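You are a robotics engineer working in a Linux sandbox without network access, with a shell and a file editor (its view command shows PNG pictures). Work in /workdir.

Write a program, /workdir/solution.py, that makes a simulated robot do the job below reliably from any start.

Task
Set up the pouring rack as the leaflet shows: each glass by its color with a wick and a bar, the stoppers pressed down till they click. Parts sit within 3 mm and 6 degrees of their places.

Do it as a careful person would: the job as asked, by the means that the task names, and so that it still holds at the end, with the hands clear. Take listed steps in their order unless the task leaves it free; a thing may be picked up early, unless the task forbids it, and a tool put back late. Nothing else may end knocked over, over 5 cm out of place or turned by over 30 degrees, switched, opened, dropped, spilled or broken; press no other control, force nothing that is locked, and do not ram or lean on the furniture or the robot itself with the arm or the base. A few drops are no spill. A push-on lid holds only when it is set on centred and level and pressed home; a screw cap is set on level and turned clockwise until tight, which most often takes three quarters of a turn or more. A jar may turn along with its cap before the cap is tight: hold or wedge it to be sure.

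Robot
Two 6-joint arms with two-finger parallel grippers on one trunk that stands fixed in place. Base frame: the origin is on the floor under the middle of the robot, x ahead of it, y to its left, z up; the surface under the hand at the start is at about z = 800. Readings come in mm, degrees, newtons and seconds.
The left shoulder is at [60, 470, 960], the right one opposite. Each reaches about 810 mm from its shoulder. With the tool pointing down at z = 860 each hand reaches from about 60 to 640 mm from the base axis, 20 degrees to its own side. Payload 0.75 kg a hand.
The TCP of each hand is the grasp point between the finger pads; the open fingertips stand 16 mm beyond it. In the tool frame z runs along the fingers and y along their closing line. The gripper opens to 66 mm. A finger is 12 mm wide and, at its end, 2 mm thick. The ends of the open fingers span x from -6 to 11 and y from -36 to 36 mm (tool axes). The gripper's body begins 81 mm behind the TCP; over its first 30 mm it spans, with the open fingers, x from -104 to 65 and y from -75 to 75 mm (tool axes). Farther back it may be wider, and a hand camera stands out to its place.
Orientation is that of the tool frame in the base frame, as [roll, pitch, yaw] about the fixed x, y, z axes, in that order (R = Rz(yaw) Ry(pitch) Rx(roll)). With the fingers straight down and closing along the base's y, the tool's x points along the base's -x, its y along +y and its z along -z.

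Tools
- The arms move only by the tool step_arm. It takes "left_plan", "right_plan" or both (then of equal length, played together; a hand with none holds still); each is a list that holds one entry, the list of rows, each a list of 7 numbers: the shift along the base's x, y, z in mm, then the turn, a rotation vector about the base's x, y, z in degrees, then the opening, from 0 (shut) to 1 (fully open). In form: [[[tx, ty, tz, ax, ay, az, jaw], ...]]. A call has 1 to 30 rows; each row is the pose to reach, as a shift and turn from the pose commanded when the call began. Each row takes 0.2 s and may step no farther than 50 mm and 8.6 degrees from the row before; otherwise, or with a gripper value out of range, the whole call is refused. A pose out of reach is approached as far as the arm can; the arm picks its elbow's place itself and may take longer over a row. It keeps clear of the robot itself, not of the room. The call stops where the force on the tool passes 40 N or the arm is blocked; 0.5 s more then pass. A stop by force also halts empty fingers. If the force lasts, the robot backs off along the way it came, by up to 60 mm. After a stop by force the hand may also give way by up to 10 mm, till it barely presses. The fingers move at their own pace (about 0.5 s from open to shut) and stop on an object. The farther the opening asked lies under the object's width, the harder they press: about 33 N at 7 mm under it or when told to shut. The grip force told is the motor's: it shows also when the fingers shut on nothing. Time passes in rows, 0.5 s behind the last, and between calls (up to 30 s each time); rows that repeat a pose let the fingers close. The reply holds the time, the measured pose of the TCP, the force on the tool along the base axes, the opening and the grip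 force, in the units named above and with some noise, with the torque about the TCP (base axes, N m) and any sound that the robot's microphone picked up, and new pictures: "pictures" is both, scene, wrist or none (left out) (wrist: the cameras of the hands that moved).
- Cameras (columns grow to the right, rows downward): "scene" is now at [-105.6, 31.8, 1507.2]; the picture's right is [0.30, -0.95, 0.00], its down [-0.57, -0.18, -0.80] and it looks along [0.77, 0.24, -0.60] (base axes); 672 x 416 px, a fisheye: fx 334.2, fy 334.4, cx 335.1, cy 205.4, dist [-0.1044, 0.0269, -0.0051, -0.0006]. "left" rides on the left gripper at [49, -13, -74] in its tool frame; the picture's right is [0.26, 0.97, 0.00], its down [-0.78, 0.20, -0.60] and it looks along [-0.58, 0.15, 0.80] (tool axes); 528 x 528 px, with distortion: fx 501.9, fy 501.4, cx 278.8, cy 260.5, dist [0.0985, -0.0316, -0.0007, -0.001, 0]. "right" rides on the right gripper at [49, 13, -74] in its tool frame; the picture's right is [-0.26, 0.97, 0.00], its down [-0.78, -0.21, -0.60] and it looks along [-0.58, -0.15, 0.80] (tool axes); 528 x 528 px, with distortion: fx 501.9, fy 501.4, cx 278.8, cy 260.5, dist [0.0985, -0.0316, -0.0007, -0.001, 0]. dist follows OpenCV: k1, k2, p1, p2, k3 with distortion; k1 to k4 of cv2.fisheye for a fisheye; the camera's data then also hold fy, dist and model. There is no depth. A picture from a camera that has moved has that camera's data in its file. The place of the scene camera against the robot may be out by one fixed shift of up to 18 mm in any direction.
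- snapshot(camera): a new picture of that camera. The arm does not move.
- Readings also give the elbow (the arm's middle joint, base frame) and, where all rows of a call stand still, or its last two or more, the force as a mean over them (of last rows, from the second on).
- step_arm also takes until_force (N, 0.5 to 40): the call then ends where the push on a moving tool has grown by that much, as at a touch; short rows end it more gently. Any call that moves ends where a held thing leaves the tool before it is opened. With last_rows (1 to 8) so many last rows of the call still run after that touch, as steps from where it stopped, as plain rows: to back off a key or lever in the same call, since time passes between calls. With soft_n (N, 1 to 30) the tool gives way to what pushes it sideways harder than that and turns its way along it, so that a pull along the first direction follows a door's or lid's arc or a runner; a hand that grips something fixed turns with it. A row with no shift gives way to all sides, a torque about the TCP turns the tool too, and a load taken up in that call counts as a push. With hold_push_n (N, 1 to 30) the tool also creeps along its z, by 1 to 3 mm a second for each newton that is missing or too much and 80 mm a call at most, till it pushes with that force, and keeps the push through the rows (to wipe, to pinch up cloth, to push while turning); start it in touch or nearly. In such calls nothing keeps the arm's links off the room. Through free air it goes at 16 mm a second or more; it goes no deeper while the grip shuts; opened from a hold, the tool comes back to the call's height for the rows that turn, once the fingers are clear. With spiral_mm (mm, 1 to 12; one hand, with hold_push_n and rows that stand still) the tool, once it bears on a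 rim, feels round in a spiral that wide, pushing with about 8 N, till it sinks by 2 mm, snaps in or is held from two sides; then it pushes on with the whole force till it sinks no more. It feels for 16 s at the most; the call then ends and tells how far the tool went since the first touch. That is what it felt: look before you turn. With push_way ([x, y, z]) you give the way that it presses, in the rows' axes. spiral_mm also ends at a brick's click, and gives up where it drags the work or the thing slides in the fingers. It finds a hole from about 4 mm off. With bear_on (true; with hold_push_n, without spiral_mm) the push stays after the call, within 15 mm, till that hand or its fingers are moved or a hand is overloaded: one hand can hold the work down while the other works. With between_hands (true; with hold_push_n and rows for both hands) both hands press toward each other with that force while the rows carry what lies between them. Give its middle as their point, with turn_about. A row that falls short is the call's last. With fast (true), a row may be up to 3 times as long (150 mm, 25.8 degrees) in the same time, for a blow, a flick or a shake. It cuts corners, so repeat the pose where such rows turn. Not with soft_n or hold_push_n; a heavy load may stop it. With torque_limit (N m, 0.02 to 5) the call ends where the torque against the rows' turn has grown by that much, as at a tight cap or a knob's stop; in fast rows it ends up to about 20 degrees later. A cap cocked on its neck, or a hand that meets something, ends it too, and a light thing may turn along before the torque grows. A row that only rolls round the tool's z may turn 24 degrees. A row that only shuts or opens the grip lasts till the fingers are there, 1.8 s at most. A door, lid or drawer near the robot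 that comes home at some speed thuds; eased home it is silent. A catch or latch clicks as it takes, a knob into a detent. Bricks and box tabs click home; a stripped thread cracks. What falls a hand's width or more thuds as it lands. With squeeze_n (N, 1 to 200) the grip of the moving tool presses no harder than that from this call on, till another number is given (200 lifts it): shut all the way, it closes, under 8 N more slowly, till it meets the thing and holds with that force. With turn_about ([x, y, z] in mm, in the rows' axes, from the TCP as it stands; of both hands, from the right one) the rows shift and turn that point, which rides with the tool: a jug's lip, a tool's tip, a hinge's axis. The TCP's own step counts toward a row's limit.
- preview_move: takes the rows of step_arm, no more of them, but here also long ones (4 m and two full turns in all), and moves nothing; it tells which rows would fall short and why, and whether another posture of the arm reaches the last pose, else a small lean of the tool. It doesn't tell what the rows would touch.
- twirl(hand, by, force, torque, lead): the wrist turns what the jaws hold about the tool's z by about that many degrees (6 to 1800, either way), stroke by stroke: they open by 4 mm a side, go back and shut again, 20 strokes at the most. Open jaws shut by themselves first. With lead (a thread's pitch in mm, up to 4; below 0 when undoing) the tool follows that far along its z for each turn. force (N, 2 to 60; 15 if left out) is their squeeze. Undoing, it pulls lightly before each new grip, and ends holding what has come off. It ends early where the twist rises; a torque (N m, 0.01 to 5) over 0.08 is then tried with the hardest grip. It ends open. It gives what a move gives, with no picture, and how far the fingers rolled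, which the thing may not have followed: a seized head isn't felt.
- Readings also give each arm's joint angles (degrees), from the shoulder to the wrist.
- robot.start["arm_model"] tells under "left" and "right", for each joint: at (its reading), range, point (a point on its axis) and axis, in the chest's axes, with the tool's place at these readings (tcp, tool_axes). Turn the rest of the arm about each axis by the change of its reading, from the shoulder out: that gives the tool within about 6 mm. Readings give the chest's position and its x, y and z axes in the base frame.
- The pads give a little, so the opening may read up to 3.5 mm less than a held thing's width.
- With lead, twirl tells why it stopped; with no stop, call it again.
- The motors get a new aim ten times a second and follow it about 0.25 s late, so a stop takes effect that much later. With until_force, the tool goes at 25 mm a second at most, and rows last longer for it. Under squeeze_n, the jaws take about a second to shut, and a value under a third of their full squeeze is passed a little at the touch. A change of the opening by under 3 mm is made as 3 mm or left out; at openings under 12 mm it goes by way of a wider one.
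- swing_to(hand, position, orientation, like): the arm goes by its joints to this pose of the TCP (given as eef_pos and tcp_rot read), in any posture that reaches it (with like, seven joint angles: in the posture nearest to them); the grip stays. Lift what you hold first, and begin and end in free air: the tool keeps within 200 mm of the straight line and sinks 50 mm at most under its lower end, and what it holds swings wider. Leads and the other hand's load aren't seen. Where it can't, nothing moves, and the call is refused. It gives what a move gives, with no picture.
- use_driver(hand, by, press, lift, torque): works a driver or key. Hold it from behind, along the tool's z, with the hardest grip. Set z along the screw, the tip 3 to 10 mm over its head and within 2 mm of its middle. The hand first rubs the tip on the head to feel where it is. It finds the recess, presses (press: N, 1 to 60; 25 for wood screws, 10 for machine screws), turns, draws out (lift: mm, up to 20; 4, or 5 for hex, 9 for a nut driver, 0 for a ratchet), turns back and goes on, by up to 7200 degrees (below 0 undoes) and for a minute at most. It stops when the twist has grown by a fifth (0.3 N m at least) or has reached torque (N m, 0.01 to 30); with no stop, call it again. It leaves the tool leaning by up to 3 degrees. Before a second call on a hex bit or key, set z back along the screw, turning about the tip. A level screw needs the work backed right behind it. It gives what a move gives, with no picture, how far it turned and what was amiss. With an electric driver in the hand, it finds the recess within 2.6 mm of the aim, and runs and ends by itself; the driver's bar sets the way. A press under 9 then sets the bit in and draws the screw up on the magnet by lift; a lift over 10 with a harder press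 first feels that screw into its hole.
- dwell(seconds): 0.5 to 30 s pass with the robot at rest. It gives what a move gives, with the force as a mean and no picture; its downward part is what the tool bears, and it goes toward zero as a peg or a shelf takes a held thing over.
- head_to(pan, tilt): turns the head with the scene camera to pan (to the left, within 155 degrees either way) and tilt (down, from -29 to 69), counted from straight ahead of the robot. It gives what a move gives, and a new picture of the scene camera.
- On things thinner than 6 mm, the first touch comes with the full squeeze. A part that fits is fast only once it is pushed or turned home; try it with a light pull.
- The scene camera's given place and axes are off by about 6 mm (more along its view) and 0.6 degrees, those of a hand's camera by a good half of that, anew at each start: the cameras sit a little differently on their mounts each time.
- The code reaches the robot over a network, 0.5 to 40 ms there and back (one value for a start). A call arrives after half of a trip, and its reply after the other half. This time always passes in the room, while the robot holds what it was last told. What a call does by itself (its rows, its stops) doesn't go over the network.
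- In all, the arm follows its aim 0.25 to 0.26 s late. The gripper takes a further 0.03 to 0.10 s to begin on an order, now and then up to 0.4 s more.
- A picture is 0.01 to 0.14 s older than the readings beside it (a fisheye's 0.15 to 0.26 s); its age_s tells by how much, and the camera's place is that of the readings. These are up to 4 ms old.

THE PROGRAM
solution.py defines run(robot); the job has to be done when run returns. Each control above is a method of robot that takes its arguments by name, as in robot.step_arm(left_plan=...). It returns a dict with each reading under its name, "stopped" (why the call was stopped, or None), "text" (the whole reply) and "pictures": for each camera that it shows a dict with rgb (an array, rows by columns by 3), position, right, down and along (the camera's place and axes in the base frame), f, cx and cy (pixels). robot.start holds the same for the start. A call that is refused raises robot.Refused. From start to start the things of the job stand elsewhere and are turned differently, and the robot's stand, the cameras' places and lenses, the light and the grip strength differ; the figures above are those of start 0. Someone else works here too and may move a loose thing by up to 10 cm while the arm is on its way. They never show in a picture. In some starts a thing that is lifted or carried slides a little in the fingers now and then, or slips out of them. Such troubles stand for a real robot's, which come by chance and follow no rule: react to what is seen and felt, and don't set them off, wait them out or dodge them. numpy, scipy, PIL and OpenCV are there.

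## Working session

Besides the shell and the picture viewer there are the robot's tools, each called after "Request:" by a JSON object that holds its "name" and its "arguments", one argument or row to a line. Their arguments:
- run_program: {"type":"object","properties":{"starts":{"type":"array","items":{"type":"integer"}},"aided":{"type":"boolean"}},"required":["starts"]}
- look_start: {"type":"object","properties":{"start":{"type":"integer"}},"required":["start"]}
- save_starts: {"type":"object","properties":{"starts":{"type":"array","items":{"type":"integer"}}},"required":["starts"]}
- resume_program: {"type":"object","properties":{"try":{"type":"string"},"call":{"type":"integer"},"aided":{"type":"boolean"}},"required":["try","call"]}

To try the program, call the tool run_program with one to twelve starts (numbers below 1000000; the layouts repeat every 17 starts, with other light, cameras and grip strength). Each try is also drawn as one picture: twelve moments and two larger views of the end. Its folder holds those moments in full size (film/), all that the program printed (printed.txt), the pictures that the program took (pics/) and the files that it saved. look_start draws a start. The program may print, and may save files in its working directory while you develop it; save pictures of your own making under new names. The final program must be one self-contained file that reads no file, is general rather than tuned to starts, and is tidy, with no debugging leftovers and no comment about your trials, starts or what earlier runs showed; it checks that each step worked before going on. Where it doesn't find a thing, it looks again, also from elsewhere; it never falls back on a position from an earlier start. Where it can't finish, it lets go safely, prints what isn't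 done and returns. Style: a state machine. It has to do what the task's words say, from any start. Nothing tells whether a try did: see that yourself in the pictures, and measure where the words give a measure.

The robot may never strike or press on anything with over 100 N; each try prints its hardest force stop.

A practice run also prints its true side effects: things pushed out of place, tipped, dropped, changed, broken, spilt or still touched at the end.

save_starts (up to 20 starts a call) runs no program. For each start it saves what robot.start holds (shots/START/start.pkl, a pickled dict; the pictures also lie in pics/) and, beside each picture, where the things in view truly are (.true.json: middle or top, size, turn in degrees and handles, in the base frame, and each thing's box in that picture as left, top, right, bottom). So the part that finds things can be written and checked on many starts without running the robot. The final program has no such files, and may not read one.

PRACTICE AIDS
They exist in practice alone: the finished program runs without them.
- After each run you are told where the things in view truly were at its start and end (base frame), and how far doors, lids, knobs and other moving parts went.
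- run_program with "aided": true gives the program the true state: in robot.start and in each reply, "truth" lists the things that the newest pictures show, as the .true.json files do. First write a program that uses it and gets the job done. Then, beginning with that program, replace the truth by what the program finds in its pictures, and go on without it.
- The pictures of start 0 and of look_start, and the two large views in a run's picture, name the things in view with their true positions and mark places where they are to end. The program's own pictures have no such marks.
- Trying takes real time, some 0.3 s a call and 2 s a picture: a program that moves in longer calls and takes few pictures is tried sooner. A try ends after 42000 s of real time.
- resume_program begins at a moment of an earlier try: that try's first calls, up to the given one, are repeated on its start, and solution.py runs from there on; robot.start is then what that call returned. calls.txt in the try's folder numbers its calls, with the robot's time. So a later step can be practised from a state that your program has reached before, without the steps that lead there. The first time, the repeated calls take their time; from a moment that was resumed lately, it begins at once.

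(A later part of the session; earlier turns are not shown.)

```bash
cd /workdir && cat src/25_parts.py src/30_vision.py
```

```text
# ------------------------------------------------------------------------- the set and the hand

TABLE, MAT_THICKNESS, RACK_TOP, RACK_FLOOR = 800.0, 8.0, 28.0, 16.0
GLASS_FLOOR, RIM, WICK_LENGTH, BAR_FEET, BAR_HEIGHT = 7.0, 65.0, 99.0, 5.5, 12.0
SEATS = {"teal": (48, -48), "pink": (48, 48), "purple": (-48, -48), "yellow": (-48, 48)}
DOTS = {"teal": (17, -79), "pink": (17, 79), "purple": (-79, -79), "yellow": (-79, 79)}

RACK = Shape([block((-95, 95), (-95, 95), (0, RACK_TOP))],
             [Taper(RACK_FLOOR, 24.8, RACK_TOP, 24.8, at) for at in SEATS.values()]
             + [Taper(RACK_FLOOR, 5.4, RACK_TOP, 5.4)],
             [ring(np.r_[at, RACK_TOP], 8, 2.5) for at in DOTS.values()], spacing=4)
MAT = Shape([block((-102.5, 102.5), (-160, 160), (0, MAT_THICKNESS))], spacing=7)
HOLDER = Shape([block((-15, 15), (-15, 15), (0, 12))], [Taper(1, 6, 12, 6)])
HOLDER_ON_MAT = pose([56, -125, MAT_THICKNESS])
LEAFLET = Shape([Hull([(x + back, y, z) for x, z in ((0, 5), (148.5, 262)) for y in (-210, 210) for back in (0, 1)])],
                spacing=12)

# Room that the hands keep out of: the table, all that stands beside and behind the leaflet, and,
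# while parts are unaccounted for, the layer that they may stand in.
TABLETOP = Shape([block((0, 1200), (-1200, 1200), (-40, 0))], spacing=600)
BACKGROUND = Shape([block((25, 300), (210, 1000), (0, 95)),
                    Hull([(x, y, z) for x, z in ((0, 0), (180, 310), (400, 310), (400, 0)) for y in (-230, 1000)])],
                   spacing=25)
UNSEEN = Shape([block((0, 1200), (-1200, 1200), (0, 125))], spacing=600)

FULL_OPENING = 66.0
FINGERTIPS = np.array([1.5, 0, 16.5])
HAND = Shape([block((-22, 22), (-75, 75), (-112, -78)), block((-32, 32), (-42, 42), (-235, -100)),
              block((40, 67), (-26, 26), (-95, -70)),
              Hull([(x, y, z) for x, z in ((-25, -95), (-72, -92), (-104, -105), (-108, -150), (-25, -165))
                    for y in (-24, 24)])], spacing=20)


@lru_cache(maxsize=None)
def fingers(opening):
    """The fingers in the tool frame, at an opening in whole mm."""
    blade = [(x, y, 16.5) for x in (-3.5, 6.5) for y in (0, 2)] + \
            [(x, y, -47) for x in (-16, 23.5) for y in (0, 23)] + [(x, 0, -66) for x in (-19, 12)]
    root = [(x, y, z) for x, z in ((-16, -45), (18, -37), (25, -41), (28, -47), (25, -56), (20, -81), (-22, -81))
            for y in (7, 30)]
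    shape = Shape([Hull(np.add(corners, [0, opening / 2, 0]) * [1, side, 1])
                   for corners in (blade, root) for side in (-1, 1)], spacing=20)
    shape.skin = np.vstack([shape.skin, *(solid.corners for solid in shape.solids)])
    return shape


class Grip:
    """A way to hold a part: the fingers lean from its axis and pass `depth` beyond a point of it.

    `fault` is what speaks against it when the part is to be set into the rack.
    """

    def __init__(self, point, depth, lean, width, opening, fault=np.inf, azimuth=0, roll=0):
        self.pose = pose(point, pointing(azimuth, lean) @ about(Z, roll)) @ pose(depth * Z - FINGERTIPS)
        self.width, self.opening, self.fault = width, opening, fault


class Kind:
    """A kind of part.

    It has turns that leave it alike, ways to rest (upright first), grips, and points that show its
    colour, which `tint` tells from others. `entry` is how far above its place it begins to engage.
    """

    def __init__(self, name, count, shape, alike, falls, grips, entry, swatch=(), tint=None):
        self.name, self.count, self.shape, self.grips, self.entry = name, count, shape, grips, entry
        self.round, self.turns = alike < 180, upright(np.zeros(3), np.arange(0, 360, alike))
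        self.swatch, self.tint, self.rests = np.reshape(swatch, (-1, 3)), tint, [np.eye(4)]
        for T in (pose(R=rot(fall)) for fall in falls):
            self.rests.append(shifted(T, -np.r_[T[:2, :3] @ shape.centre, apply(T, shape.skin)[:, 2].min()]))


def sine(angle):
    return np.sin(np.radians(angle))


LEANS = (-48, -30, -15, 0, 12, 24, 35, 42, 52)
FLIPS = (-135, -90, 90, 135)

GLASS = Kind(
    "glass", 4, Shape([Taper(1.7, 24, RIM, 25)], [Taper(GLASS_FLOOR, 21, RIM, 21.9)], spacing=2.5), 15, [(0, 89, 0)],
    [Grip((0, 0, 48), 8.5, lean, 49.5, FULL_OPENING, (lean / 30) ** 2) for lean in LEANS + FLIPS],
    entry=13.5, swatch=ring(50 * Z, 23, 12)[:, :3])
WICK = Kind(
    "wick", 4, Shape([Taper(0, 10, 0.6, 10), Taper(0.6, 1.9, 5.7, 1.9), Taper(5.7, 1.3, 94, 1.3),
                      Taper(94, 1.3, WICK_LENGTH, 0.5)], spacing=1.5), 15, [(0, 95.4, 0)],
    [Grip((0, 0, 88), 8.5, lean, 2.6, 30, (lean / 12) ** 2) for lean in LEANS]
    + [Grip((0, 0, 25), 3, lean, 2.6, 26) for lean in (-90, -52, 45, 90)],
    entry=1)
BAR = Kind(
    "bar", 4, Shape([block((-34, 34), (-5.5, 5.5), (BAR_FEET, BAR_HEIGHT)), block((-34, -27), (-5.5, 5.5), (0, 6)),
                     block((27, 34), (-5.5, 5.5), (0, 6)), Taper(BAR_FEET, 8, BAR_HEIGHT, 8)],
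                    [Taper(BAR_FEET, 2, BAR_HEIGHT, 2)], spacing=1.3), 180, [(180, 0, 0)],
    [Grip((-32.5 + lean / 8.75, 0, 3 + lean / 17.5), 0, lean, 11, 26, ((lean - 28) / 20) ** 2)
     for lean in LEANS if lean >= 0]
    + [Grip((-19, 0, 3 + 5 * abs(sine(lean))), 0, lean, 11, 26, azimuth=azimuth)
       for lean in (-30, 0, 35) for azimuth in (0, 180)],
    entry=6.5)
STOPPER = Kind(
    "stopper", 4, Shape([Taper(0, 8, 10.5, 8), Taper(10.5, 8, 15, 5)], [Taper(0, 1.5, 15, 1.5)], spacing=0.8),
    15, [(0, 90, 0), (180, 0, 0)],
    [Grip((3 * sine(lean), 0, 2.6 + 5 * abs(sine(lean))), 0, lean, 16, 30, ((lean - 24) / 25) ** 2)
     for lean in LEANS + FLIPS]
    + [Grip((0, 0, 7.5), 4, 90, 15, 28, roll=roll) for roll in (-90, 90)],
    entry=3, swatch=ring(7 * Z, 4, 12)[:, :3], tint=lambda red, green, blue: red > 1.6 * green)
MARKER = Kind(
    "marker", 1, Shape([Taper(0, 5, 77, 5), block((-16.8, 16.8), (-5.9, 5.9), (75.7, 98.8))], spacing=1.8),
    180, [(89.3, 0, 0)],
    [Grip((0, 0, 90), 7, lean, width, opening, (lean / 15) ** 2 + azimuth / 90, azimuth)
     for lean in LEANS for width, opening, azimuth in ((11.8, 34, 0), (33.6, 56, 90))],
    entry=13.5, swatch=[(x, 0, 90) for x in (-9, 0, 9)], tint=lambda red, green, blue: red < 1.5 * blue < 200)
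KINDS = (GLASS, BAR, STOPPER, MARKER, WICK)


# ------------------------------------------------------------------------------------ vision

def camera_pose(picture):
    u, _, vt = np.linalg.svd(np.c_[picture["right"], picture["down"], picture["along"]])
    return pose(picture["position"], u @ vt)


def sample(image, pixels):
    """The image at pixels (rows, columns, 2)."""
    return cv2.remap(image, pixels.astype(np.float32), None, cv2.INTER_LINEAR, borderMode=cv2.BORDER_REPLICATE)


class Lens:
    """A camera, and the shapes (with poses in its axes) that ride in front of it."""

    def __init__(self, picture, riders=()):
        self.riders, self.size = riders, np.array(picture["rgb"].shape[1::-1])
        self.focal = np.array([picture["f"], picture["fy"]])
        self.middle = np.array([picture["cx"], picture["cy"]])
        self.dist, self.fisheye = np.array(picture["dist"]), picture["model"] == "fisheye"

    def pixels(self, points):
        """Where points given in its axes appear."""
        x, y, z = np.moveaxis(points, -1, 0)
        x, y, k = x / np.maximum(z, 1), y / np.maximum(z, 1), self.dist
        r2 = x * x + y * y + 1e-12
        if self.fisheye:
            angle = np.arctan(r2 ** 0.5)
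            scale = angle * np.polyval([*k[::-1], 1], angle ** 2) / r2 ** 0.5
            return np.stack([x * scale, y * scale], -1) * self.focal + self.middle
        scale = np.polyval([k[4], k[1], k[0], 1], np.minimum(r2, 1.5))
        bent = [x * scale + 2 * k[2] * x * y + k[3] * (r2 + 2 * x * x),
                y * scale + 2 * k[3] * x * y + k[2] * (r2 + 2 * y * y)]
        return np.stack(bent, -1) * self.focal + self.middle

    def shows(self, cameras, points, things=(), border=4):
        """Which points it shows from each of some poses, unhidden by the riders and the things."""
        local = apply(inv(cameras), points)
        pixels = self.pixels(local)
        shown = ((pixels > border) & (pixels < self.size - 1 - border)).all(-1)
        points, eyes = np.broadcast_arrays(points, cameras[..., None, :3, 3])
        for group, targets, origins, margin in ((self.riders, local, 0 * local, 0.6), (things, points, eyes, -0.2)):
            for shape, T in group:
                shown[shown] = ~shape.hides(apply(inv(T), targets[shown]), apply(inv(T), origins[shown]), margin)
        return shown


class View(Lens):
    """A picture and the true pose of its camera."""

    def __init__(self, picture, camera, riders=()):
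        super().__init__(picture, riders)
        self.pose = camera
        self.rgb = cv2.GaussianBlur(picture["rgb"].astype(np.float32), (0, 0), 0.7)
        self.shade = np.log(self.rgb + 25)
        self.light = cv2.GaussianBlur(self.rgb.mean(-1), (0, 0), 5) + 25
        self.grain = max(float(np.median(norm(self.shade[2:] - self.shade[:-2], axis=-1))), 0.015)

    def project(self, points):
        return self.pixels((points - self.pose[:3, 3]) @ self.pose[:3, :3])

    def outline(self, shape, T, things):
        edges = shape.outline(apply(inv(T), self.pose[None, :3, 3])[0])
        return edges[self.shows(self.pose, apply(T, edges[:, :3]), things)]

    def colours(self, points, things):
        """The colours of those points that it shows."""
        pixels = self.project(points[self.shows(self.pose, points, things)]).round().astype(int)
        return self.rgb[pixels[:, 1], pixels[:, 0]]

    def profiles(self, edges, T, offsets):
        """The contrast across each edge at offsets (px) from it, and how far it moves as T is twisted."""
        pixels = self.project(apply(T, edges[:, :3]))
        along = unit(self.project(apply(T, edges[:, :3] + 0.05 * edges[:, 3:])) - pixels)
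        across = np.c_[along[:, 1], -along[:, 0]]
        moved = self.project(apply(T @ twist(0.01 * np.eye(6)), edges[:, :3])) - pixels
        grid = pixels[:, None] + offsets[:, None] * across[:, None]
        steps = [sample(self.rgb, grid + (aside * along + across)[:, None])
                 - sample(self.rgb, grid + (aside * along - across)[:, None]) for aside in (-2, 0, 2)]
        contrast = norm(np.mean(steps, 0), axis=-1) - 0.7 * norm(np.std(steps, 0), axis=-1)
        noise = 3 * self.grain * sample(self.light, pixels[:, None])
        return np.maximum(contrast, 0) / noise, (moved * across).sum(-1).T / 0.01


class Fit:
    """The pose at which a shape's edges match those in some views.

    `prior` is the covariance of the guess. `matched` is the share of the visible edges that were
    found, `count` their number.
    """

    def __init__(self, shape, guess, prior, views, things=()):
        self.pose, self.guess, self.views = guess, guess, views
        self.covariance, self.firmness = prior, inv(prior)
        self.matched, self.count = 0.0, 0
        for stage in (self.search, self.refine):
            self.edges = [view.outline(shape, self.pose, things) for view in views]
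            if sum(map(len, self.edges)) < 10:
                return
            stage()

    def profiles(self, offsets, every=1):
        pairs = [view.profiles(edges[::every], self.pose, offsets)
                 for view, edges in zip(self.views, self.edges) if len(edges)]
        return (np.vstack(column) for column in zip(*pairs))

    def search(self):
        """Narrows a cloud of trial poses down on the best match."""
        draws = np.random.default_rng(0).normal(size=(3000, 6))
        cloud, offsets = self.covariance * 1.7, np.arange(-50.0, 51)
        for _ in range(6):
            contrast, slopes = self.profiles(offsets, sum(map(len, self.edges)) // 200 + 1)
            trials = draws @ np.linalg.cholesky(cloud).T
            shifts = trials @ slopes.T
            blur = np.clip(shifts.std() / 6, 0.7, 4)
            reward = cv2.GaussianBlur(contrast ** 2 / (1 + contrast ** 2), (0, 1), blur)
            scores = reward[np.arange(len(reward)), np.clip(np.rint(shifts) + 50, 0, 100).astype(int)].mean(1)
            strayed = untwist(inv(self.guess) @ self.pose) + trials
            best = trials[np.argsort(np.log(scores + 1e-6) - 0.008 * (strayed @ self.firmness * strayed).sum(1))[-30:]]
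            self.pose = self.pose @ twist(best[-8:].mean(0))
            cloud = np.cov(best.T) + 0.1 * cloud

    def refine(self):
        offsets = np.arange(-5, 5.1, 0.5)
        for window in (2.5, 2.0, 1.5, 1.5):
            contrast, slopes = self.profiles(offsets)
            before, peak, after = contrast[:, :-2], contrast[:, 1:-1], contrast[:, 2:]
            weighted = np.sqrt(peak) * (peak >= np.maximum(before, after)) * np.exp(-0.5 * (offsets[1:-1] / window) ** 2)
            pick = np.arange(len(peak)), weighted.argmax(1)
            before, peak, after = before[pick], peak[pick], after[pick]
            found = offsets[1:-1][pick[1]] + 0.25 * np.clip((before - after) / (before - 2 * peak + after - 1e-6), -1, 1)
            trust = peak ** 2 / (1 + peak ** 2) * (weighted[pick] > 0)
            strayed, step = untwist(inv(self.guess) @ self.pose), np.zeros(6)
            for _ in range(5):
                misses = found - slopes @ step
                weights = trust / (1 + (misses / (0.4 * window)) ** 2) ** 2
                self.covariance = inv(slopes.T * weights @ slopes + self.firmness)
                step = self.covariance @ (slopes.T @ (weights * found) - self.firmness @ strayed)
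            self.pose = self.pose @ twist(step)
        hits = (abs(misses) < 1.2) & (trust > 0.35)
        self.matched, self.count = hits.mean(), int(hits.sum())


def scan(view, shape, levels, centre, reach, yaws, rest=np.eye(4), step=2.0, count=1):
    """Scores and poses, best first, at which the shape's outline from above matches the view.

    The search covers a square that reaches so far from `centre`, with the shape resting on each of the levels.
    """
    face = shape.outline(apply(inv(rest), 1e5 * Z[None])[0])
    points, ways = apply(rest, face[:, :3]), face[:, 3:] @ rest[:3, :3].T
    height = points[(norm(points[:, :2], axis=1) + 0.01 * points[:, 2]).argmax(), 2]
    points, ways = (rows[abs(points[:, 2] - height) < 6] for rows in (points, ways))
    rim = int(norm(points[:, :2], axis=1).max() / step) + 2
    cells = int(reach / step)
    offsets = np.arange(-cells - rim, cells + rim + 1) * step
    ground = np.stack(np.meshgrid(centre[0] + offsets, centre[1] + offsets, 0.0, indexing="ij"), -1)[:, :, 0]
    trials, scores = list(itertools.product(levels, yaws)), []
    for level in levels:
        pixels = view.project(ground + (level + height) * Z)
        flat = sample(view.shade, pixels)
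        slope = (cv2.Sobel(flat, cv2.CV_32F, 0, 1) + 1j * cv2.Sobel(flat, cv2.CV_32F, 1, 0)) / 4
        field = (slope ** 2).sum(-1) / ((abs(slope) ** 2).sum(-1) + (4 * view.grain) ** 2)
        field *= ((pixels > 3) & (pixels < view.size - 4)).all(-1)
        field = cv2.GaussianBlur(np.dstack([field.real, field.imag]).astype(np.float32), (0, 0), 0.6)
        for yaw in yaws:
            R = about(Z, yaw)
            i, j = np.rint((points @ R.T)[:, :2] / step + rim).astype(int).T
            doubled = 2 * np.radians(heading(ways @ R.T) + 90)
            stencil = np.zeros((2 * rim + 1, 2 * rim + 1, 2), np.float32)
            np.add.at(stencil, (i, j), np.c_[np.cos(doubled), np.sin(doubled)] / len(points))
            scores.append(cv2.matchTemplate(field, stencil, cv2.TM_CCORR))
    best, which, poses = np.max(scores, 0), np.argmax(scores, 0), []
    for _ in range(count):
        i, j = np.unravel_index(best.argmax(), best.shape)
        level, yaw = trials[which[i, j]]
        poses.append((best[i, j], upright(ground[i + rim, j + rim] + level * Z, yaw) @ rest))
        cv2.circle(best, (int(j), int(i)), int(0.7 * rim), -1.0, -1)
    return poses
```

```bash
cd /workdir && cat src/40_arm.py
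```

```text
# -------------------------------------------------------------------------------------- arms

class Kinematics:
    """An arm as its motors read it. With all joints at zero it points straight up."""

    def __init__(self, model, chest):
        points = np.array(model["point"]) + chest
        self.shoulder = points[1]
        upper = points[3] - points[1]
        self.upper = norm(upper)
        self.crank = np.degrees(np.arctan2(norm(upper[:2]), upper[2])) - model["at"][1]
        self.fore = norm(points[5] - points[3])
        self.hand = norm(np.array(model["tcp"]) + chest - points[5])

    def frames(self, q):
        """Joint axes, elbow, wrist and tool pose."""
        waist = about(Z, q[..., 0])
        fore = waist @ about(Y, q[..., 1] + q[..., 2])
        rolled = fore @ about(Z, q[..., 3])
        tool = rolled @ about(Y, q[..., 4]) @ about(Z, q[..., 5])
        elbow = self.shoulder + self.upper * (waist @ about(Y, q[..., 1] + self.crank))[..., 2]
        wrist = elbow + self.fore * fore[..., 2]
        axes = np.stack([waist[..., 2], waist[..., 1], waist[..., 1],
                         fore[..., 2], rolled[..., 1], tool[..., 2]], -2)
        return axes, elbow, wrist, pose(wrist + self.hand * tool[..., 2], tool)

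    def forward(self, q):
        return self.frames(q)[3]

    def inverse(self, T):
        """Joints for tool poses; beyond its reach the arm comes out stretched."""
        d = T[..., :3, 3] - self.hand * T[..., :3, 2] - self.shoulder
        out, up = norm(d[..., :2], axis=-1), d[..., 2]
        cosine = (out ** 2 + up ** 2 - self.upper ** 2 - self.fore ** 2) / (2 * self.upper * self.fore)
        bend = np.arccos(np.clip(cosine, -1, 1))
        raised = np.arctan2(out, up) - np.arctan2(self.fore * np.sin(bend), self.upper + self.fore * np.cos(bend))
        waist, shoulder, elbow = heading(d), np.degrees(raised) - self.crank, np.degrees(bend) + self.crank
        M = np.swapaxes(about(Z, waist) @ about(Y, shoulder + elbow), -1, -2) @ T[..., :3, :3]
        return np.stack([waist, shoulder, elbow, heading(M[..., :2, 2]), tilt(M),
                         np.degrees(np.arctan2(M[..., 2, 1], -M[..., 2, 0]))], -1)

    def way_down(self, q):
        """Per mm of height, whence the tool comes down with all its main joints turning forward."""
        axes, elbow, wrist, _ = self.frames(q)
        waist, shoulder, fore = (unit(np.cross(axes[..., j, :], wrist - pivot))
                                 for j, pivot in enumerate((self.shoulder, self.shoulder, elbow)))
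        return (shoulder + fore) / (shoulder + fore)[..., 2:] - 0.12 * waist

    def torques(self, q, force):
        """Torques (N m) about the joints of a force on the tool."""
        axes, elbow, wrist, tool = self.frames(q)
        levers = tool[:3, 3] - [self.shoulder, self.shoulder, elbow, wrist, wrist, wrist]
        return (axes * np.cross(levers, force)).sum(-1) / 1000

    def gravity(self, q):
        """Rough torques (N m) of the arm's weight about its joints."""
        axes, elbow, wrist, tool = self.frames(q)
        masses = [(1, 0.8, 0.3 * self.shoulder + 0.7 * elbow), (2, 0.63, 0.45 * elbow + 0.55 * wrist),
                  (5, 0.72, apply(tool, np.array([[-12.0, 0, -115]]))[..., 0, :])]
        pivots = [self.shoulder, self.shoulder, elbow, wrist, wrist, wrist]
        torques = np.zeros(q.shape)
        for last, mass, centre in masses:
            for j in range(1, last + 1):
                moment = np.cross(centre - pivots[j], -9.81e-3 * mass * Z)
                torques[..., j] += (axes[..., j, :] * moment).sum(-1)
        return torques


class Calibration:
    """Where the tool and its camera truly are, learnt from pictures of the rack.

    The parameters are the arm's stand (6), joint offsets (6), give per N m (6) and camera mount (6).
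    """

    SPREAD = np.array([12, 12, 3, .3, .3, 1.5, .1, 2, 2, 2, 2, 2,
                       .01, .15, .2, .5, .5, .01, 3, 3, 3, .35, .35, .35])
    UNEXPLAINED = np.diag([.2, .2, .2, .05, .05, .05]) ** 2

    def __init__(self, kinematics, mount):
        self.kin, self.nominal_mount = kinematics, mount
        self.params = np.zeros(24)
        self.sightings = []

    def stand(self, params):
        return pose(self.kin.shoulder) @ twist(params[..., :6]) @ pose(-self.kin.shoulder)

    def flex(self, q, params):
        return params[..., 6:12] + params[..., 12:18] * self.kin.gravity(q)

    def tool(self, q, params=None):
        params = self.params if params is None else params
        return self.stand(params) @ self.kin.forward(q + self.flex(q, params))

    def mount(self, params=None):
        return self.nominal_mount @ twist((self.params if params is None else params)[..., 18:])

    def joints(self, T):
        """The readings at which the tool truly is at T."""
        q = true = self.kin.inverse(inv(self.stand(self.params)) @ T)
        for _ in range(2):
            q = true - self.flex(q, self.params)
        return q

    def add(self, q, known, seen, covariance):
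        """Learns from a thing at a known pose that the camera saw at `seen` (camera axes) at the readings q."""
        self.sightings.append((q, known, inv(seen), inv(np.linalg.cholesky(covariance + self.UNEXPLAINED))))
        q, known, unseen, weight = (np.array(column) for column in zip(*self.sightings))
        for _ in range(3):
            trials = (self.params + np.vstack([np.zeros(24), 1e-3 * np.eye(24)]))[:, None]
            errors = untwist(unseen @ inv(self.tool(q, trials) @ self.mount(trials)) @ known)
            errors = np.einsum("nij,tnj->tni", weight, errors)
            misfit = (errors[0] ** 2).sum(-1, keepdims=True)
            errors *= (1 + misfit / max(25, 4 * np.median(misfit))) ** -0.5
            slope = (errors[1:] - errors[0]).reshape(24, -1) / 1e-3
            normal = slope @ slope.T + np.diag(self.SPREAD ** -2)
            self.params = self.params - np.linalg.solve(
                normal, slope @ errors[0].ravel() + self.params * self.SPREAD ** -2)


class Trouble(Exception):
    """A step did not go as planned."""


class Arm:
    """Moves one arm to true poses, making up for its sag and for most of the friction in its joints."""

    LOWEST = np.array([-168, -98, 27, -150, 15, -171])
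    HIGHEST = np.array([168, 66, 160, 150, 121, 171])
    EASE = np.array([5, 4, 9, 20, 5, 4])
    PACE = np.array([4, 4, 5, 7, 6, 8])
    SAG = np.array([0, 0.16, 0.2, 0.4, 0.4, 0])
    FRICTION = np.array([0.12, 0.05, 0.3, 0.15, 0.15, 0.25])
    FRICTION_PER_LOAD = np.array([0, 0.09, 0, 0, 0, 0])

    def __init__(self, robot, side):
        self.robot, self.side = robot, side
        model, chest = robot.start["arm_model"][side], np.array(robot.start["chest position"])
        tool = pose(model["tcp"] + chest, Rotation.from_matrix(np.transpose(model["tool_axes"])).as_matrix())
        self.picture = robot.start["pictures"][side]
        self.kin = Kinematics(model, chest)
        self.cal = Calibration(self.kin, inv(tool) @ camera_pose(self.picture))
        self.parking = pose(self.kin.shoulder * [1, 0.92, 1] + [170, 0, 140], pointing(180, 0))
        self.play, self.opening, self.pressure = np.zeros(6), FULL_OPENING, 0.0
        self.part, self.hold = None, None
        self.read(robot.start)

    def read(self, reply):
        R = Rotation.from_euler("xyz", reply[self.side + "_tcp_rot"], degrees=True).as_matrix()
        self.q = self.kin.inverse(pose(reply[self.side + "_eef_pos"], R))
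        self.width = reply[self.side + "_grip_width"]
        self.force = np.array(reply[self.side + "_wrist_force"])
        self.heard = reply.get("heard")

    @property
    def tool(self):
        return self.cal.tool(self.q)

    @property
    def load(self):
        """The shape that it holds, if any, with its pose in the tool frame."""
        return [(self.part.shape, self.hold)] if self.part else []

    @property
    def riders(self):
        """What its camera has in front of it."""
        back = inv(self.cal.mount())
        return [(shape, back @ T) for shape, T in [(fingers(round(self.width)), np.eye(4)), *self.load]]

    def strain(self, q):
        """How near postures are to the ends of the joints' ranges; infinite beyond them."""
        room = np.minimum(q - self.LOWEST, self.HIGHEST - q) / self.EASE
        return np.where(room < 0, np.inf, 1.5 * np.exp(-abs(room))).sum(-1)

    def aim(self, q):
        """The pose to command for the joints to get to q from the side that they are coming from."""
        torque = self.kin.gravity(q)
        friction = self.FRICTION + self.FRICTION_PER_LOAD * abs(torque)
        torque = torque + self.kin.torques(q, self.pressure * Z)
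        return self.kin.forward(q - self.SAG * torque + friction * self.play)

    def command(self, rows, rest=2):
        rows = [[*map(float, row), self.opening / FULL_OPENING] for row in [*rows, *[rows[-1]] * rest]]
        try:
            reply = self.robot.step_arm(**{self.side + "_plan": [rows]})
        except self.robot.Refused as refusal:
            raise Trouble(f"a move of the {self.side} arm was refused: {refusal}") from None
        self.read(reply)
        if reply["stopped"]:
            raise Trouble(f"the {self.side} arm stopped: {reply['stopped']}")

    def follow(self, path, turning=True, pressure=0.0):
        """Goes through a list of joint readings; without `turning` by shifts alone, which are more exact."""
        aims, previous = [self.aim(self.q)], self.q
        for q, self.pressure in zip(path, np.linspace(self.pressure, pressure, len(path) + 1)[1:]):
            self.play = np.clip(self.play + (q - previous) / 0.1, -1, 1)
            aim, previous = self.aim(q), q
            if not turning:
                aim = shifted(aims[0], (aim - aims[0])[:3] @ [0, 0, -self.kin.hand, 1])
            aims.extend(line(aims[-1], aim, 48, 8.3))
        for first in range(0, len(aims) - 1, 20):
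            origin, poses = aims[first], np.array(aims[first + 1:first + 21])
            rows = np.c_[poses[:, :3, 3] - origin[:3, 3], rotvec(poses[:, :3, :3] @ origin[:3, :3].T)]
            self.command(rows.round(4), rest=2 * (first + 21 >= len(aims)))

    def straight(self, *stops, step=10.0):
        """The joint readings along straight lines from one of some tool poses to the next."""
        return [q for a, b in zip(stops, stops[1:]) for q in self.cal.joints(line(a, b, step))]

    def swing(self, start, end):
        """The joint readings along a gently started and ended move from one posture to another."""
        count = int(1.3 * (abs(end - start) / self.PACE).max()) + 1
        return start + (end - start) * (1 - np.cos(np.pi * np.arange(1, count + 1) / count))[:, None] / 2

    def raised(self, T, height):
        """Tool poses so much higher, drawn toward the shoulder as far as the arm's reach demands."""
        T = shifted(T, np.multiply.outer(height, Z))
        wrist = T[..., :3, 3] - self.kin.hand * T[..., :3, 2] - self.cal.stand(self.cal.params)[:3] @ [*self.kin.shoulder, 1]
        out = wrist * [1, 1, 0]
        excess = norm(out, axis=-1) - np.sqrt((self.kin.upper + self.kin.fore - 9) ** 2 - wrist[..., 2] ** 2)
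        return shifted(T, -np.maximum(excess, 0)[..., None] * unit(out))

    def off(self, point, target):
        """The way from a point of the tool frame to a target."""
        return target - apply(self.tool, point[None])[0]

    def edge_on(self, shift):
        """Makes a small shift in which neither shoulder nor elbow turns back, as friction would hold them."""
        path = np.array(self.straight(self.tool, shifted(self.tool, shift), step=8))
        path[:, 1:3] = np.maximum(path[:, 1:3], self.q[1:3])
        self.follow(path, turning=False)

    def close_in(self, point, target, R, height):
        """Brings a point of the tool frame down on a target from so high above it, with the tool's axes at R."""
        T = pose(target - R @ point, R)
        way = self.kin.way_down(self.cal.joints(T))
        top = shifted(T, height * way)
        self.follow(self.straight(self.tool, shifted(top, 6 * Z), top, shifted(T, 0.6 * height * way)))
        for share in (0.3, 0.12, 0):
            self.edge_on(self.off(point, target + share * height * way))

    def lower(self, point, target):
        """Takes a point of the tool frame down to a target in short steps; tells the height left if it is blocked."""
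        free, height = self.force[2], -self.off(point, target)[2]
        for aim in np.linspace(height, 0, int(max(height, 0) / 4.5) + 2)[1:]:
            self.edge_on(self.off(point, target + aim * Z))
            if self.force[2] > free + 5:
                break
        return -self.off(point, target)[2]

    def grip(self, opening):
        if opening != self.opening:
            self.opening = opening
            self.command([np.zeros(6)])

    def look(self):
        self.picture = self.robot.snapshot(camera=self.side)["pictures"][self.side]
        self.q = self.kin.inverse(camera_pose(self.picture) @ inv(self.cal.nominal_mount))
        return View(self.picture, self.tool @ self.cal.mount(), self.riders)
```

```bash
cd /workdir && cat src/50_bench.py src/55_find.py
```

```text
# ------------------------------------------------------------------------------------- the bench

class Part:
    """A part where it was last seen, and the place in the rack that it fills, if any."""

    def __init__(self, kind, T):
        self.kind, self.shape, self.pose = kind, kind.shape, T
        self.colour = self.seat = self.place = None

    @property
    def centre(self):
        return apply(self.pose, self.shape.centre[None])[0]

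    def __str__(self):
        return f"{self.seat + ' ' if self.seat else ''}{self.kind.name}"


class Place:
    """Where a part belongs, in the rack's frame, and the place that it rests on."""

    def __init__(self, kind, seat, height, below=None):
        self.kind, self.seat, self.below = kind, seat, below
        self.local = upright([*SEATS.get(seat, (0, 0)), RACK_FLOOR + height], 90)
        self.part = None

    def __str__(self):
        return f"{self.kind.name} of the {self.seat} seat" if self.seat else self.kind.name


def leaflet_steps():
    """The places that each of the leaflet's steps fills."""
    steps, below = [], {}
    for kind, height in ((GLASS, 0), (WICK, GLASS_FLOOR), (BAR, RIM - BAR_FEET),
                         (STOPPER, RIM - BAR_FEET + BAR_HEIGHT)):
        below = {seat: Place(kind, seat, height, below.get(seat)) for seat in SEATS}
        steps.append(list(below.values()))
    return steps + [[Place(MARKER, None, 0)]]


class Bench:
    """What is known to stand on the table."""

    def __init__(self):
        self.rack = self.leaflet = self.last_seen = None
        self.mats, self.parts, self.dots = [], [], {}
        self.written_off = Counter()

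    def missing(self):
        """How many parts of each kind are still to be found."""
        return Counter({kind: kind.count for kind in KINDS}) - Counter(part.kind for part in self.parts) - self.written_off

    def loose(self):
        return [part for part in self.parts if not part.place]

    def solids(self, *but):
        """The shapes, with poses, that may hide something."""
        things = [(part.shape, part.pose) for part in self.parts if part not in but]
        if self.rack is not None and RACK not in but:
            things.append((RACK, self.rack))
        return things + [(HOLDER, mat @ HOLDER_ON_MAT) for mat in self.mats[1:]]

    def obstacles(self, *but):
        things = [(UNSEEN if self.missing() else TABLETOP, pose(TABLE * Z)), *self.solids(*but)]
        return things + [(MAT, mat) for mat in self.mats] + [(BACKGROUND, self.leaflet)] * (self.leaflet is not None)

    def level(self, points):
        """The height of the table, mat or rack under some points."""
        points = points * [1, 1, 0] + (TABLE + 1) * Z
        slabs = [(RACK, self.rack, RACK_TOP), *((MAT, mat, MAT_THICKNESS) for mat in self.mats)]
        return TABLE + np.max([top * (shape.distance(apply(inv(T), points)) < 0) for shape, T, top in slabs], 0)

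    def free_spots(self, part):
        """Flat spots on and between the mats, and the room round each."""
        corners = np.vstack([apply(mat, MAT.solids[0].corners) for mat in self.mats])
        spots = np.mgrid[200:650:10, -700:700:10, TABLE + 4:TABLE + 5].reshape(3, -1).T
        spots = spots[Hull(corners + (corners - corners.mean(0)) * [0, 0, 9]).distance(spots) < -22]
        spots[:, 2] = self.level(spots)
        radius = norm(part.shape.skin[:, :2], axis=1).max()
        rim = about(Z, np.arange(0, 360, 30))[..., 0] * (radius + 8)
        spots = spots[(self.level((spots[:, None] + rim).reshape(-1, 3)).reshape(-1, 12) == spots[:, 2:]).all(1)]
        room = np.min([shape.distance(apply(inv(T), spots + 10 * Z)) for shape, T in self.solids(part)], 0) - radius
        free = (room > 14) & (spots[:, 2] < TABLE + RACK_TOP)
        return spots[free], room[free]


def crowding(tools, bodies, things):
    """How close some shapes on the tool come to the things at each tool pose; infinite where it is too close.

    Each body is a shape, its pose in the tool frame and the least gap that it needs.
    """
    costs, poses = np.zeros(tools.shape[:-2]).ravel(), tools.reshape(-1, 4, 4)
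    for (shape, T, least), (other, where) in itertools.product(bodies, things):
        left = np.flatnonzero(np.isfinite(costs))
        room = (shape.gap(inv(where) @ poses[left] @ T, other, least + 15) - least) / 3.5
        costs[left] += np.where(room < 0, np.inf, 2 * np.exp(-abs(room)) - 2 * np.exp(-15 / 3.5))
    return costs.reshape(tools.shape[:-2])


# ------------------------------------------------------------------------------- finding things

def find_rack(view, centre, reach, yaws, levels=(TABLE,), spread=(4, 4, 8, 0.1, 0.1, 3)):
    guess = scan(view, RACK, levels, centre, reach, yaws, step=3)[0][1]
    return Fit(RACK, guess, doubt(spread), [view])


def find_mat(view, centre):
    """The mat near a point: roughly by its green, then by its edges."""
    ground = np.moveaxis(np.mgrid[-280:281:5, -340:341:5, 0:1], 0, -1)[:, :, 0] + [*centre, TABLE]
    red, green, _ = np.moveaxis(sample(view.shade, view.project(ground)), -1, 0)
    share = cv2.blur(np.clip(green - red, -0.1, 0.1), (64, 41))[20:-20, 32:-32]
    centre = ground[20:-20, 32:-32][np.unravel_index(share.argmax(), share.shape)]
    return Fit(MAT, scan(view, MAT, [TABLE], centre, 21, range(-20, 21, 2), step=3)[0][1],
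               doubt([4, 4, 0.1, 0.1, 0.1, 2]), [view])


def unsure(kind, T, shift, lean, turn, pivot=None):
    """The covariance of a resting part that may be off by a shift, and lean or be turned about a point of it."""
    frame = pose(kind.shape.centre if pivot is None else pivot, T[:3, :3].T)
    return doubt([shift, shift, min(shift, 3), lean, lean, 0 if kind.round and tilt(T) < 10 else turn], frame)


def showing(views, shape, T, things, share=0.5):
    return [view for view in views if view.shows(view.pose, apply(T, shape.skin[::3]), things).mean() > share]


def colour(views, points, things):
    colours = np.vstack([view.colours(points, things) for view in views])
    return np.median(colours, 0) if len(colours) else np.full(3, np.nan)


def hints(bench, views, kind, rests, height):
    """Poses, best first, at which the views may show a part of this kind that rests at about this height."""
    found = []
    for view, rest in itertools.product(views, rests):
        eye, axis = view.pose[:3, 3], view.pose[:3, 2]
        yaws = np.arange(0, 360 if 45 < tilt(rest) < 135 else 1 if kind.round else 180, 7.5)
        centre = eye + axis * (height + 25 - eye[2]) / min(axis[2], -0.5)
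        for score, T in scan(view, kind.shape, [height], centre, 180, yaws, rest, count=8):
            sight = apply(T, kind.shape.centre[None])[0] - eye
            T = shifted(T, sight * (bench.level(T[None, :3, 3])[0] - height) / sight[2])
            behind = BACKGROUND.distance(apply(inv(bench.leaflet), T[None, :3, 3] + 5 * Z))[0] < -5
            if not behind and (not kind.tint or kind.tint(*colour([view], apply(T, kind.swatch), ()))):
                found.append((score, T))
    return [T for _, T in sorted(found, key=lambda hint: -hint[0])]


def best_fit(kind, T, views, things):
    """The best match near a pose, allowing for a glass that leans and a stopper that has fallen over."""
    guesses = [(T, unsure(kind, T, 3, 5, 5))]
    if kind is GLASS:
        guesses.append((T, unsure(kind, T, 3, 12, 5, RIM * Z)))
    if kind is STOPPER:
        centre = apply(T, kind.shape.centre[None])[0]
        for rest, yaw in itertools.product(kind.rests, range(0, 360, 45)):
            if yaw == 0 or rest is kind.rests[1]:
                guess = upright(centre - 7.7 * Z, yaw) @ rest
                guesses.append((guess, unsure(kind, guess, 2, 3, 15)))
    fits = [Fit(kind.shape, guess, prior, views, things) for guess, prior in guesses]
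    fit = max(fits, key=lambda fit: fit.matched)
    return Fit(kind.shape, fit.pose, unsure(kind, fit.pose, 2, 3, 5), views, things)


def discover(bench, views, kind, rests):
    """Adds to the bench such missing parts of a kind as the views show."""
    tried, things = [], bench.solids()
    for T in hints(bench, views, kind, rests, TABLE + MAT_THICKNESS):
        if not bench.missing()[kind] or len(tried) > 30:
            return
        taken = [part for part in bench.parts if norm(part.centre - apply(T, kind.shape.centre[None])[0]) < 13]
        if taken or any(norm((T - other)[:3, 3]) < 10 and (T[:3, 2] @ other[:3, 2]) > 0.9 for other in tried):
            continue
        tried.append(T)
        seen = showing(views, kind.shape, T, things)
        if len(seen) < 2:
            continue
        fit = best_fit(kind, T, seen, things)
        overlap = min(kind.shape.gap(inv(where) @ fit.pose[None], shape, 5)[0] for shape, where in things) < -3.5
        if fit.matched > 0.64 and not overlap:
            part = Part(kind, fit.pose)
            part.colour = colour(seen, apply(fit.pose, kind.swatch), things) if kind is GLASS else None
            bench.parts.append(part)
            things = bench.solids()


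def take_stock(bench, views):
    """Brings the bench's loose parts up to date with some views; tells whether any had moved."""
    moved = False
    for part in bench.loose():
        things, before = bench.solids(part), part.centre
        if seen := showing(views, part.shape, part.pose, things, 0.7):
            fit = Fit(part.shape, part.pose, unsure(part.kind, part.pose, 3, 3, 4), seen, things)
            if fit.matched < 0.4:
                bench.parts.remove(part)
                bench.last_seen, moved = before, True
            elif len(seen) > 1 and fit.matched > 0.6:
                part.pose = fit.pose
                moved |= norm(part.centre - before) > 6
    for rests in (slice(1), slice(1, None)):
        for kind in bench.missing():
            discover(bench, views, kind, kind.rests[rests])
    glasses = [part for part in bench.parts if part.kind is GLASS]
    if glasses and bench.dots:
        hues, dots = (np.diff(np.log(np.array(colours) + 10)) for colours in
                      ([glass.colour for glass in glasses], list(bench.dots.values())))
        for i, j in zip(*linear_sum_assignment(norm(hues[:, None] - dots, axis=-1) ** 2)):
            glasses[i].seat = list(bench.dots)[j]
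    return moved
```

```bash
cd /workdir && cat src/60_plan.py src/70_job.py
```

```text
# ---------------------------------------------------------------------------------- planning

class Move:
    """One carry: an arm takes a part by a grip and sets it down at a pose, which may be a place in the rack."""

    def __init__(self, arm, part, grip, turn, to, place):
        self.arm, self.part, self.grip, self.turn, self.to, self.place = arm, part, grip, turn, to, place


def levelled(kind, T):
    """The pose of a round part with its y axis level, as a lying one has to be gripped along that."""
    return T @ upright(np.zeros(3), heading(T[2, :2]) if kind.round and 10 < tilt(T) < 170 else 0)


class Planner:
    """Chooses grips, ways and viewpoints that are within the arms' reach and clear of the things."""

    RELAY = 2.5

    def __init__(self, bench, arms):
        self.bench, self.arms = bench, arms
        self.setbacks = Counter()

    def rate(self, arm, part, T, holds, opening):
        """The cost of having the part at T, for each of its like turns and each of some tool poses in its frame."""
        tools = (T @ part.kind.turns)[:, None] @ holds
        q = arm.cal.joints(tools)
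        slant = arm.kin.way_down(q) * 18
        costs = np.maximum(arm.strain(q), arm.strain(arm.cal.joints(shifted(tools, slant + 45 * Z))))
        things = [(part.shape, T), *self.bench.obstacles(part)]
        bodies = [(HAND, np.eye(4), 7), (fingers(round(opening)), np.eye(4), 1.2)]
        for shift, weight in ((0 * slant, 0.5), (slant, 0.5), (slant + 25 * Z, 0.3), (0 * slant + 35 * Z, 0.3)):
            left = np.isfinite(costs)
            costs[left] += weight * crowding(shifted(tools, shift)[left], bodies, things)
        return costs

    def table(self, part, T):
        """The costs of having the part at T, by arm, like turn and grip."""
        grips = part.kind.grips
        costs = np.zeros((len(self.arms), len(part.kind.turns), len(grips)))
        for opening in {grip.opening for grip in grips}:
            which = [i for i, grip in enumerate(grips) if grip.opening == opening]
            for row, arm in zip(costs, self.arms):
                row[:, which] = self.rate(arm, part, T, np.array([grips[i].pose for i in which]), opening)
        return costs

    def source(self, part):
        part.pose = levelled(part.kind, part.pose)
        setbacks = [[self.setbacks[part, arm, grip] for grip in part.kind.grips] for arm in self.arms]
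        return self.table(part, part.pose) + np.array(setbacks)[:, None]

    def target(self, part, place):
        faults = [[grip.fault + self.setbacks[place, arm, grip] for grip in part.kind.grips] for arm in self.arms]
        return self.table(part, self.bench.rack @ place.local).min(1) + faults

    def relays(self, part):
        """Poses to put a part down at on its way: first those that both arms reach, then roomy ones."""
        spots, room = self.bench.free_spots(part)
        reach = np.array([norm((spots - arm.kin.shoulder)[:, :2], axis=1) for arm in self.arms])
        near = reach[np.argmin([norm(part.centre - arm.kin.shoulder) for arm in self.arms])]
        for costs in (reach.max(0) - np.minimum(room, 50), abs(near - 430) / 3 - np.minimum(room, 110)):
            for _ in range(min(4, len(spots))):
                spot = spots[costs.argmin()]
                costs = costs + 1e3 * (norm(spots - spot, axis=1) < 35)
                for rest in part.kind.rests[:1 + (tilt(part.pose) > 45)]:
                    spun = part.kind.round and tilt(rest) < 45
                    for yaw in range(0, 1 if spun else 360 if tilt(rest) > 45 else 180, 45):
                        yield levelled(part.kind, upright(spot, yaw) @ rest)

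    def first_move(self, part, source, targets):
        """The first move on the cheapest way to one of some places (with their costs), by relays if need be."""
        stops = [(self.bench.rack @ place.local, place, costs, 0.0) for place, costs in targets]
        if min((source.min(1) + costs).min() for _, costs in targets) > self.RELAY + 3:
            relays = [(T, self.table(part, T).min(1)) for T in self.relays(part)]
            for _ in range(2):
                onward = np.min([costs + rest for _, _, costs, rest in stops], 0)
                stops += [(T, None, costs, (costs + onward).min() + self.RELAY) for T, costs in relays]
        totals = np.array([source + costs[:, None] + rest for _, _, costs, rest in stops])
        stop, arm, turn, grip = np.unravel_index(totals.argmin(), totals.shape)
        if np.isfinite(totals.min()):
            return Move(self.arms[arm], part, part.kind.grips[grip], part.kind.turns[turn], *stops[stop][:2])

    def next_move(self, parts, places):
        """A move toward filling one of the places with one of the parts; the hardest places come first."""
        sources = [self.source(part) for part in parts]
        targets = [self.target(parts[0], place) for place in places]
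        costs = np.array([[min((source.min(1) + target).min(), 2 * self.RELAY + source.min() + target.min(), 50)
                           if part.seat in (None, place.seat) else 1e3 for target, place in zip(targets, places)]
                          for source, part in zip(sources, parts)])
        pairs = zip(*linear_sum_assignment(costs))
        for i, j in sorted(pairs, key=lambda pair: sources[pair[0]].min() - 0.5 * min(targets[pair[1]].min(), 9)):
            if move := self.first_move(parts[i], sources[i], [(places[j], targets[j])]):
                return move

    def aside(self, part):
        """A move that takes a part out of the way."""
        source = self.source(part)
        for T in reversed(list(self.relays(part))):
            totals = source + self.table(part, T).min(1)[:, None]
            arm, turn, grip = np.unravel_index(totals.argmin(), totals.shape)
            if np.isfinite(totals.min()) and norm(T[:3, 3] - part.pose[:3, 3]) > 50:
                return Move(self.arms[arm], part, part.kind.grips[grip], part.kind.turns[turn], T, None)

    def bodies(self, arm, least):
        shapes = [(HAND, np.eye(4)), (fingers(round(arm.width)), np.eye(4)), *arm.load]
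        return [(shape, T, least) for shape, T in shapes]

    def unease(self, arm, tools, least):
        """The cost of tool poses in free air."""
        costs = arm.strain(arm.cal.joints(tools))
        left = np.isfinite(costs)
        costs[left] += 0.5 * crowding(tools[left], self.bodies(arm, least), self.bench.obstacles())
        return costs

    def way(self, arm, T):
        """Joint readings that lead straight up, over the things and straight down to a tool pose."""
        things, heights = self.bench.obstacles(), np.array([0, 30, 60, 100, 150, 210.0])
        ups, downs = (np.array([end, *arm.raised(end, heights[1:])]) for end in (arm.tool, T))
        for i, j in sorted(itertools.product(range(len(heights)), repeat=2), key=lambda pair: heights[list(pair)].sum()):
            start, end = arm.cal.joints(ups[i]), arm.cal.joints(downs[j])
            tools = arm.cal.tool(np.linspace(start, end, int(abs(end - start).max() / 1.5) + 2))
            far = np.min([norm(tools[:, :3, 3] - stop[:3, 3], axis=1) for stop in (arm.tool, T)], 0) > 70
            if all(np.isfinite(crowding(poses, self.bodies(arm, least), things)).all()
                   for poses, least in ((tools[far], 24), (tools[~far], 8))):
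                return [*arm.straight(*ups[:i + 1], step=16), *arm.swing(start, end),
                        *arm.straight(*downs[j::-1], step=16)]
        raise Trouble(f"the {arm.side} arm has no free way")

    def vantages(self, arm, around, points, things):
        """Two tool poses above `around` that show some points well, from different sides; the nearer one last."""
        offsets = np.mgrid[-44:45:22, -44:45:22, 25:126:25].reshape(3, -1).T
        tools = shifted(around, offsets)
        costs = self.unease(arm, tools, 9) + norm(offsets, axis=1) / 45
        tools, costs = tools[np.isfinite(costs)], costs[np.isfinite(costs)]
        if len(tools) < 2:
            raise Trouble(f"the {arm.side} arm has no place to look from")
        cameras, points = tools @ arm.cal.mount(), points[::len(points) // 50 + 1]
        shown = Lens(arm.picture, arm.riders).shows(cameras, points, things, border=25).mean(1)
        costs += 6 * (1 - shown / max(shown.max(), 0.01))
        sights = unit(cameras[:, :3, 3] - points.mean(0))
        parallax = np.degrees(norm(sights[:, None] - sights, axis=-1))
        pairs = 1.3 * costs + costs[:, None] + 4 * np.exp(-(parallax / 13) ** 2)
        return tools[list(np.unravel_index(pairs.argmin(), pairs.shape))]

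    def outlooks(self, arm, aim, distances, leans):
        """Tool poses that have a point in the upper, free half of the picture; their postures and costs."""
        distance, lean, azimuth = np.array(list(itertools.product(distances, leans, range(0, 360, 15)))).T
        R, camera = pointing(azimuth, lean), arm.cal.mount()
        tools = pose(aim - np.einsum("nij,nj->ni", R, apply(camera, np.outer(distance, [0, -0.17, 1]))), R)
        costs = self.unease(arm, tools, 20)
        left = np.isfinite(costs)
        return tools[left], arm.cal.joints(tools[left]), costs[left]

    def rack_views(self, arm, count):
        """Postures, as unlike as may be, from which the arm sees the rack; in a handy order."""
        aim = self.bench.rack[:3, 3] + RACK_TOP * Z
        _, q, costs = self.outlooks(arm, aim, (210, 250, 300), (-20, -5, 10, 25, 40))
        q, chosen = q[costs < max(2, np.median(costs))], [arm.q]
        for _ in range(count):
            chosen.append(q[norm((q[:, None] - chosen) / [1, 1, 1, 1.3, 1, 3], axis=-1).min(1).argmax()])
        return arm.cal.tool(in_order(arm, chosen[1:]))

    def tour(self, arm, spots):
        """Tool poses from which all that stands on these spots is seen twice."""
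        aims = spots[np.linspace(0, len(spots) - 1, 14).astype(int)]
        tools, q, costs = map(np.concatenate, zip(*(self.outlooks(arm, aim, (300, 350), (0, 18, 35)) for aim in aims)))
        cameras, points = tools @ arm.cal.mount(), np.vstack([spots, spots + 70 * Z])
        shown = Lens(arm.picture, arm.riders).shows(cameras, points, border=25)
        shown &= norm(points - cameras[:, None, :3, 3], axis=-1) < 400
        wanted, chosen = np.full(len(points), 2), []
        while len(q) and len(chosen) < 12:
            gains = shown @ np.maximum(wanted, 0) / (1 + 0.15 * costs)
            best = gains.argmax()
            if gains[best] < 0.04 * len(points):
                break
            chosen.append(q[best])
            wanted -= shown[best]
            shown[norm(cameras[:, :3, 3] - cameras[best, :3, 3], axis=1) < 60] = False
        return [arm.cal.tool(posture) for posture in in_order(arm, chosen)]


def in_order(arm, postures):
    """The postures, each followed by the nearest of those left."""
    ordered, left = [arm.q], list(postures)
    while left:
        ordered.append(left.pop(np.argmin([(abs(q - ordered[-1]) / arm.PACE).max() for q in left])))
    return np.array(ordered[1:])


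# ------------------------------------------------------------------------------------- the job

class Job:
    """The state machine. Each state is a method that returns the next one; Trouble leads to `recover`."""

    def __init__(self, robot):
        self.robot = robot
        self.arms = [Arm(robot, side) for side in ("left", "right")]
        self.bench, self.steps = Bench(), leaflet_steps()
        self.planner = Planner(self.bench, self.arms)
        self.arm = None

    def run(self):
        state = self.overview
        while state:
            state = state()

    # ---- moving and looking

    def travel(self, T):
        self.arm.follow(self.planner.way(self.arm, T))

    def use(self, arm):
        """Parks the arm that was at work, unless it goes on."""
        if self.arm and self.arm is not arm:
            self.travel(self.arm.parking)
        self.arm = arm

    def look_from(self, T):
        self.travel(T)
        return self.arm.look()

    # ---- states

    def overview(self):
        """Finds the rack, the mats and the leaflet with the head's camera."""
        for arm in (*self.arms, None):
            self.use(arm)
        for pan, tilt_ in ((0, 48), (-12, 54), (12, 42)):
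            picture = self.robot.head_to(pan=pan, tilt=tilt_)["pictures"]["scene"]
            view = View(picture, camera_pose(picture))
            rack = find_rack(view, (400, -40), 240, range(0, 360, 4))
            view.pose[2, 3] += TABLE - rack.pose[2, 3]
            mats = [find_mat(view, rack.pose[:2, 3] + [0, side * 300]) for side in (1, -1)]
            leaflet = Fit(LEAFLET, shifted(mats[1].pose, [130, 25, 0]), doubt([15, 25, 0.1, 0.1, 1, 4]), [view])
            if min(fit.matched for fit in (rack, *mats, leaflet)) > 0.5:
                self.bench.rack, self.bench.leaflet, *self.bench.mats = (
                    upright([*fit.pose[:2, 3], TABLE], heading(fit.pose[:3, 0])) for fit in (rack, leaflet, *mats))
                return self.calibrate
        raise Trouble("the rack and the mats are not found")

    def calibrate(self):
        """Each arm learns from pictures of the rack where its tool truly is."""
        rack = self.bench.rack
        for arm in reversed(self.arms):
            self.use(arm)
            for T in self.planner.rack_views(arm, 12):
                view = self.look_from(T)
                doubtful = 1 + 4 * (len(arm.cal.sightings) < 3)
                fit = find_rack(view, rack[:2, 3], 15 * doubtful, heading(rack[:3, 0]) + np.arange(-6, 7, 3),
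                                TABLE + np.arange(-doubtful, doubtful + 1) * 7, (4, 4, 6, 2, 2, 2))
                if fit.matched > 0.55:
                    arm.cal.add(arm.q, rack, inv(view.pose) @ fit.pose, fit.covariance)
            if len(arm.cal.sightings) < 7:
                raise Trouble(f"the {arm.side} hand's camera does not show the rack")
        return self.survey

    def survey(self):
        for arm, mat in zip(self.arms, self.bench.mats):
            self.use(arm)
            spots = apply(mat, np.mgrid[-160:161:40, -220:221:40, 4:5].reshape(3, -1).T)
            views = [self.look_from(T) for T in self.planner.tour(arm, spots)]


def run(robot):
    Job(robot).run()
```

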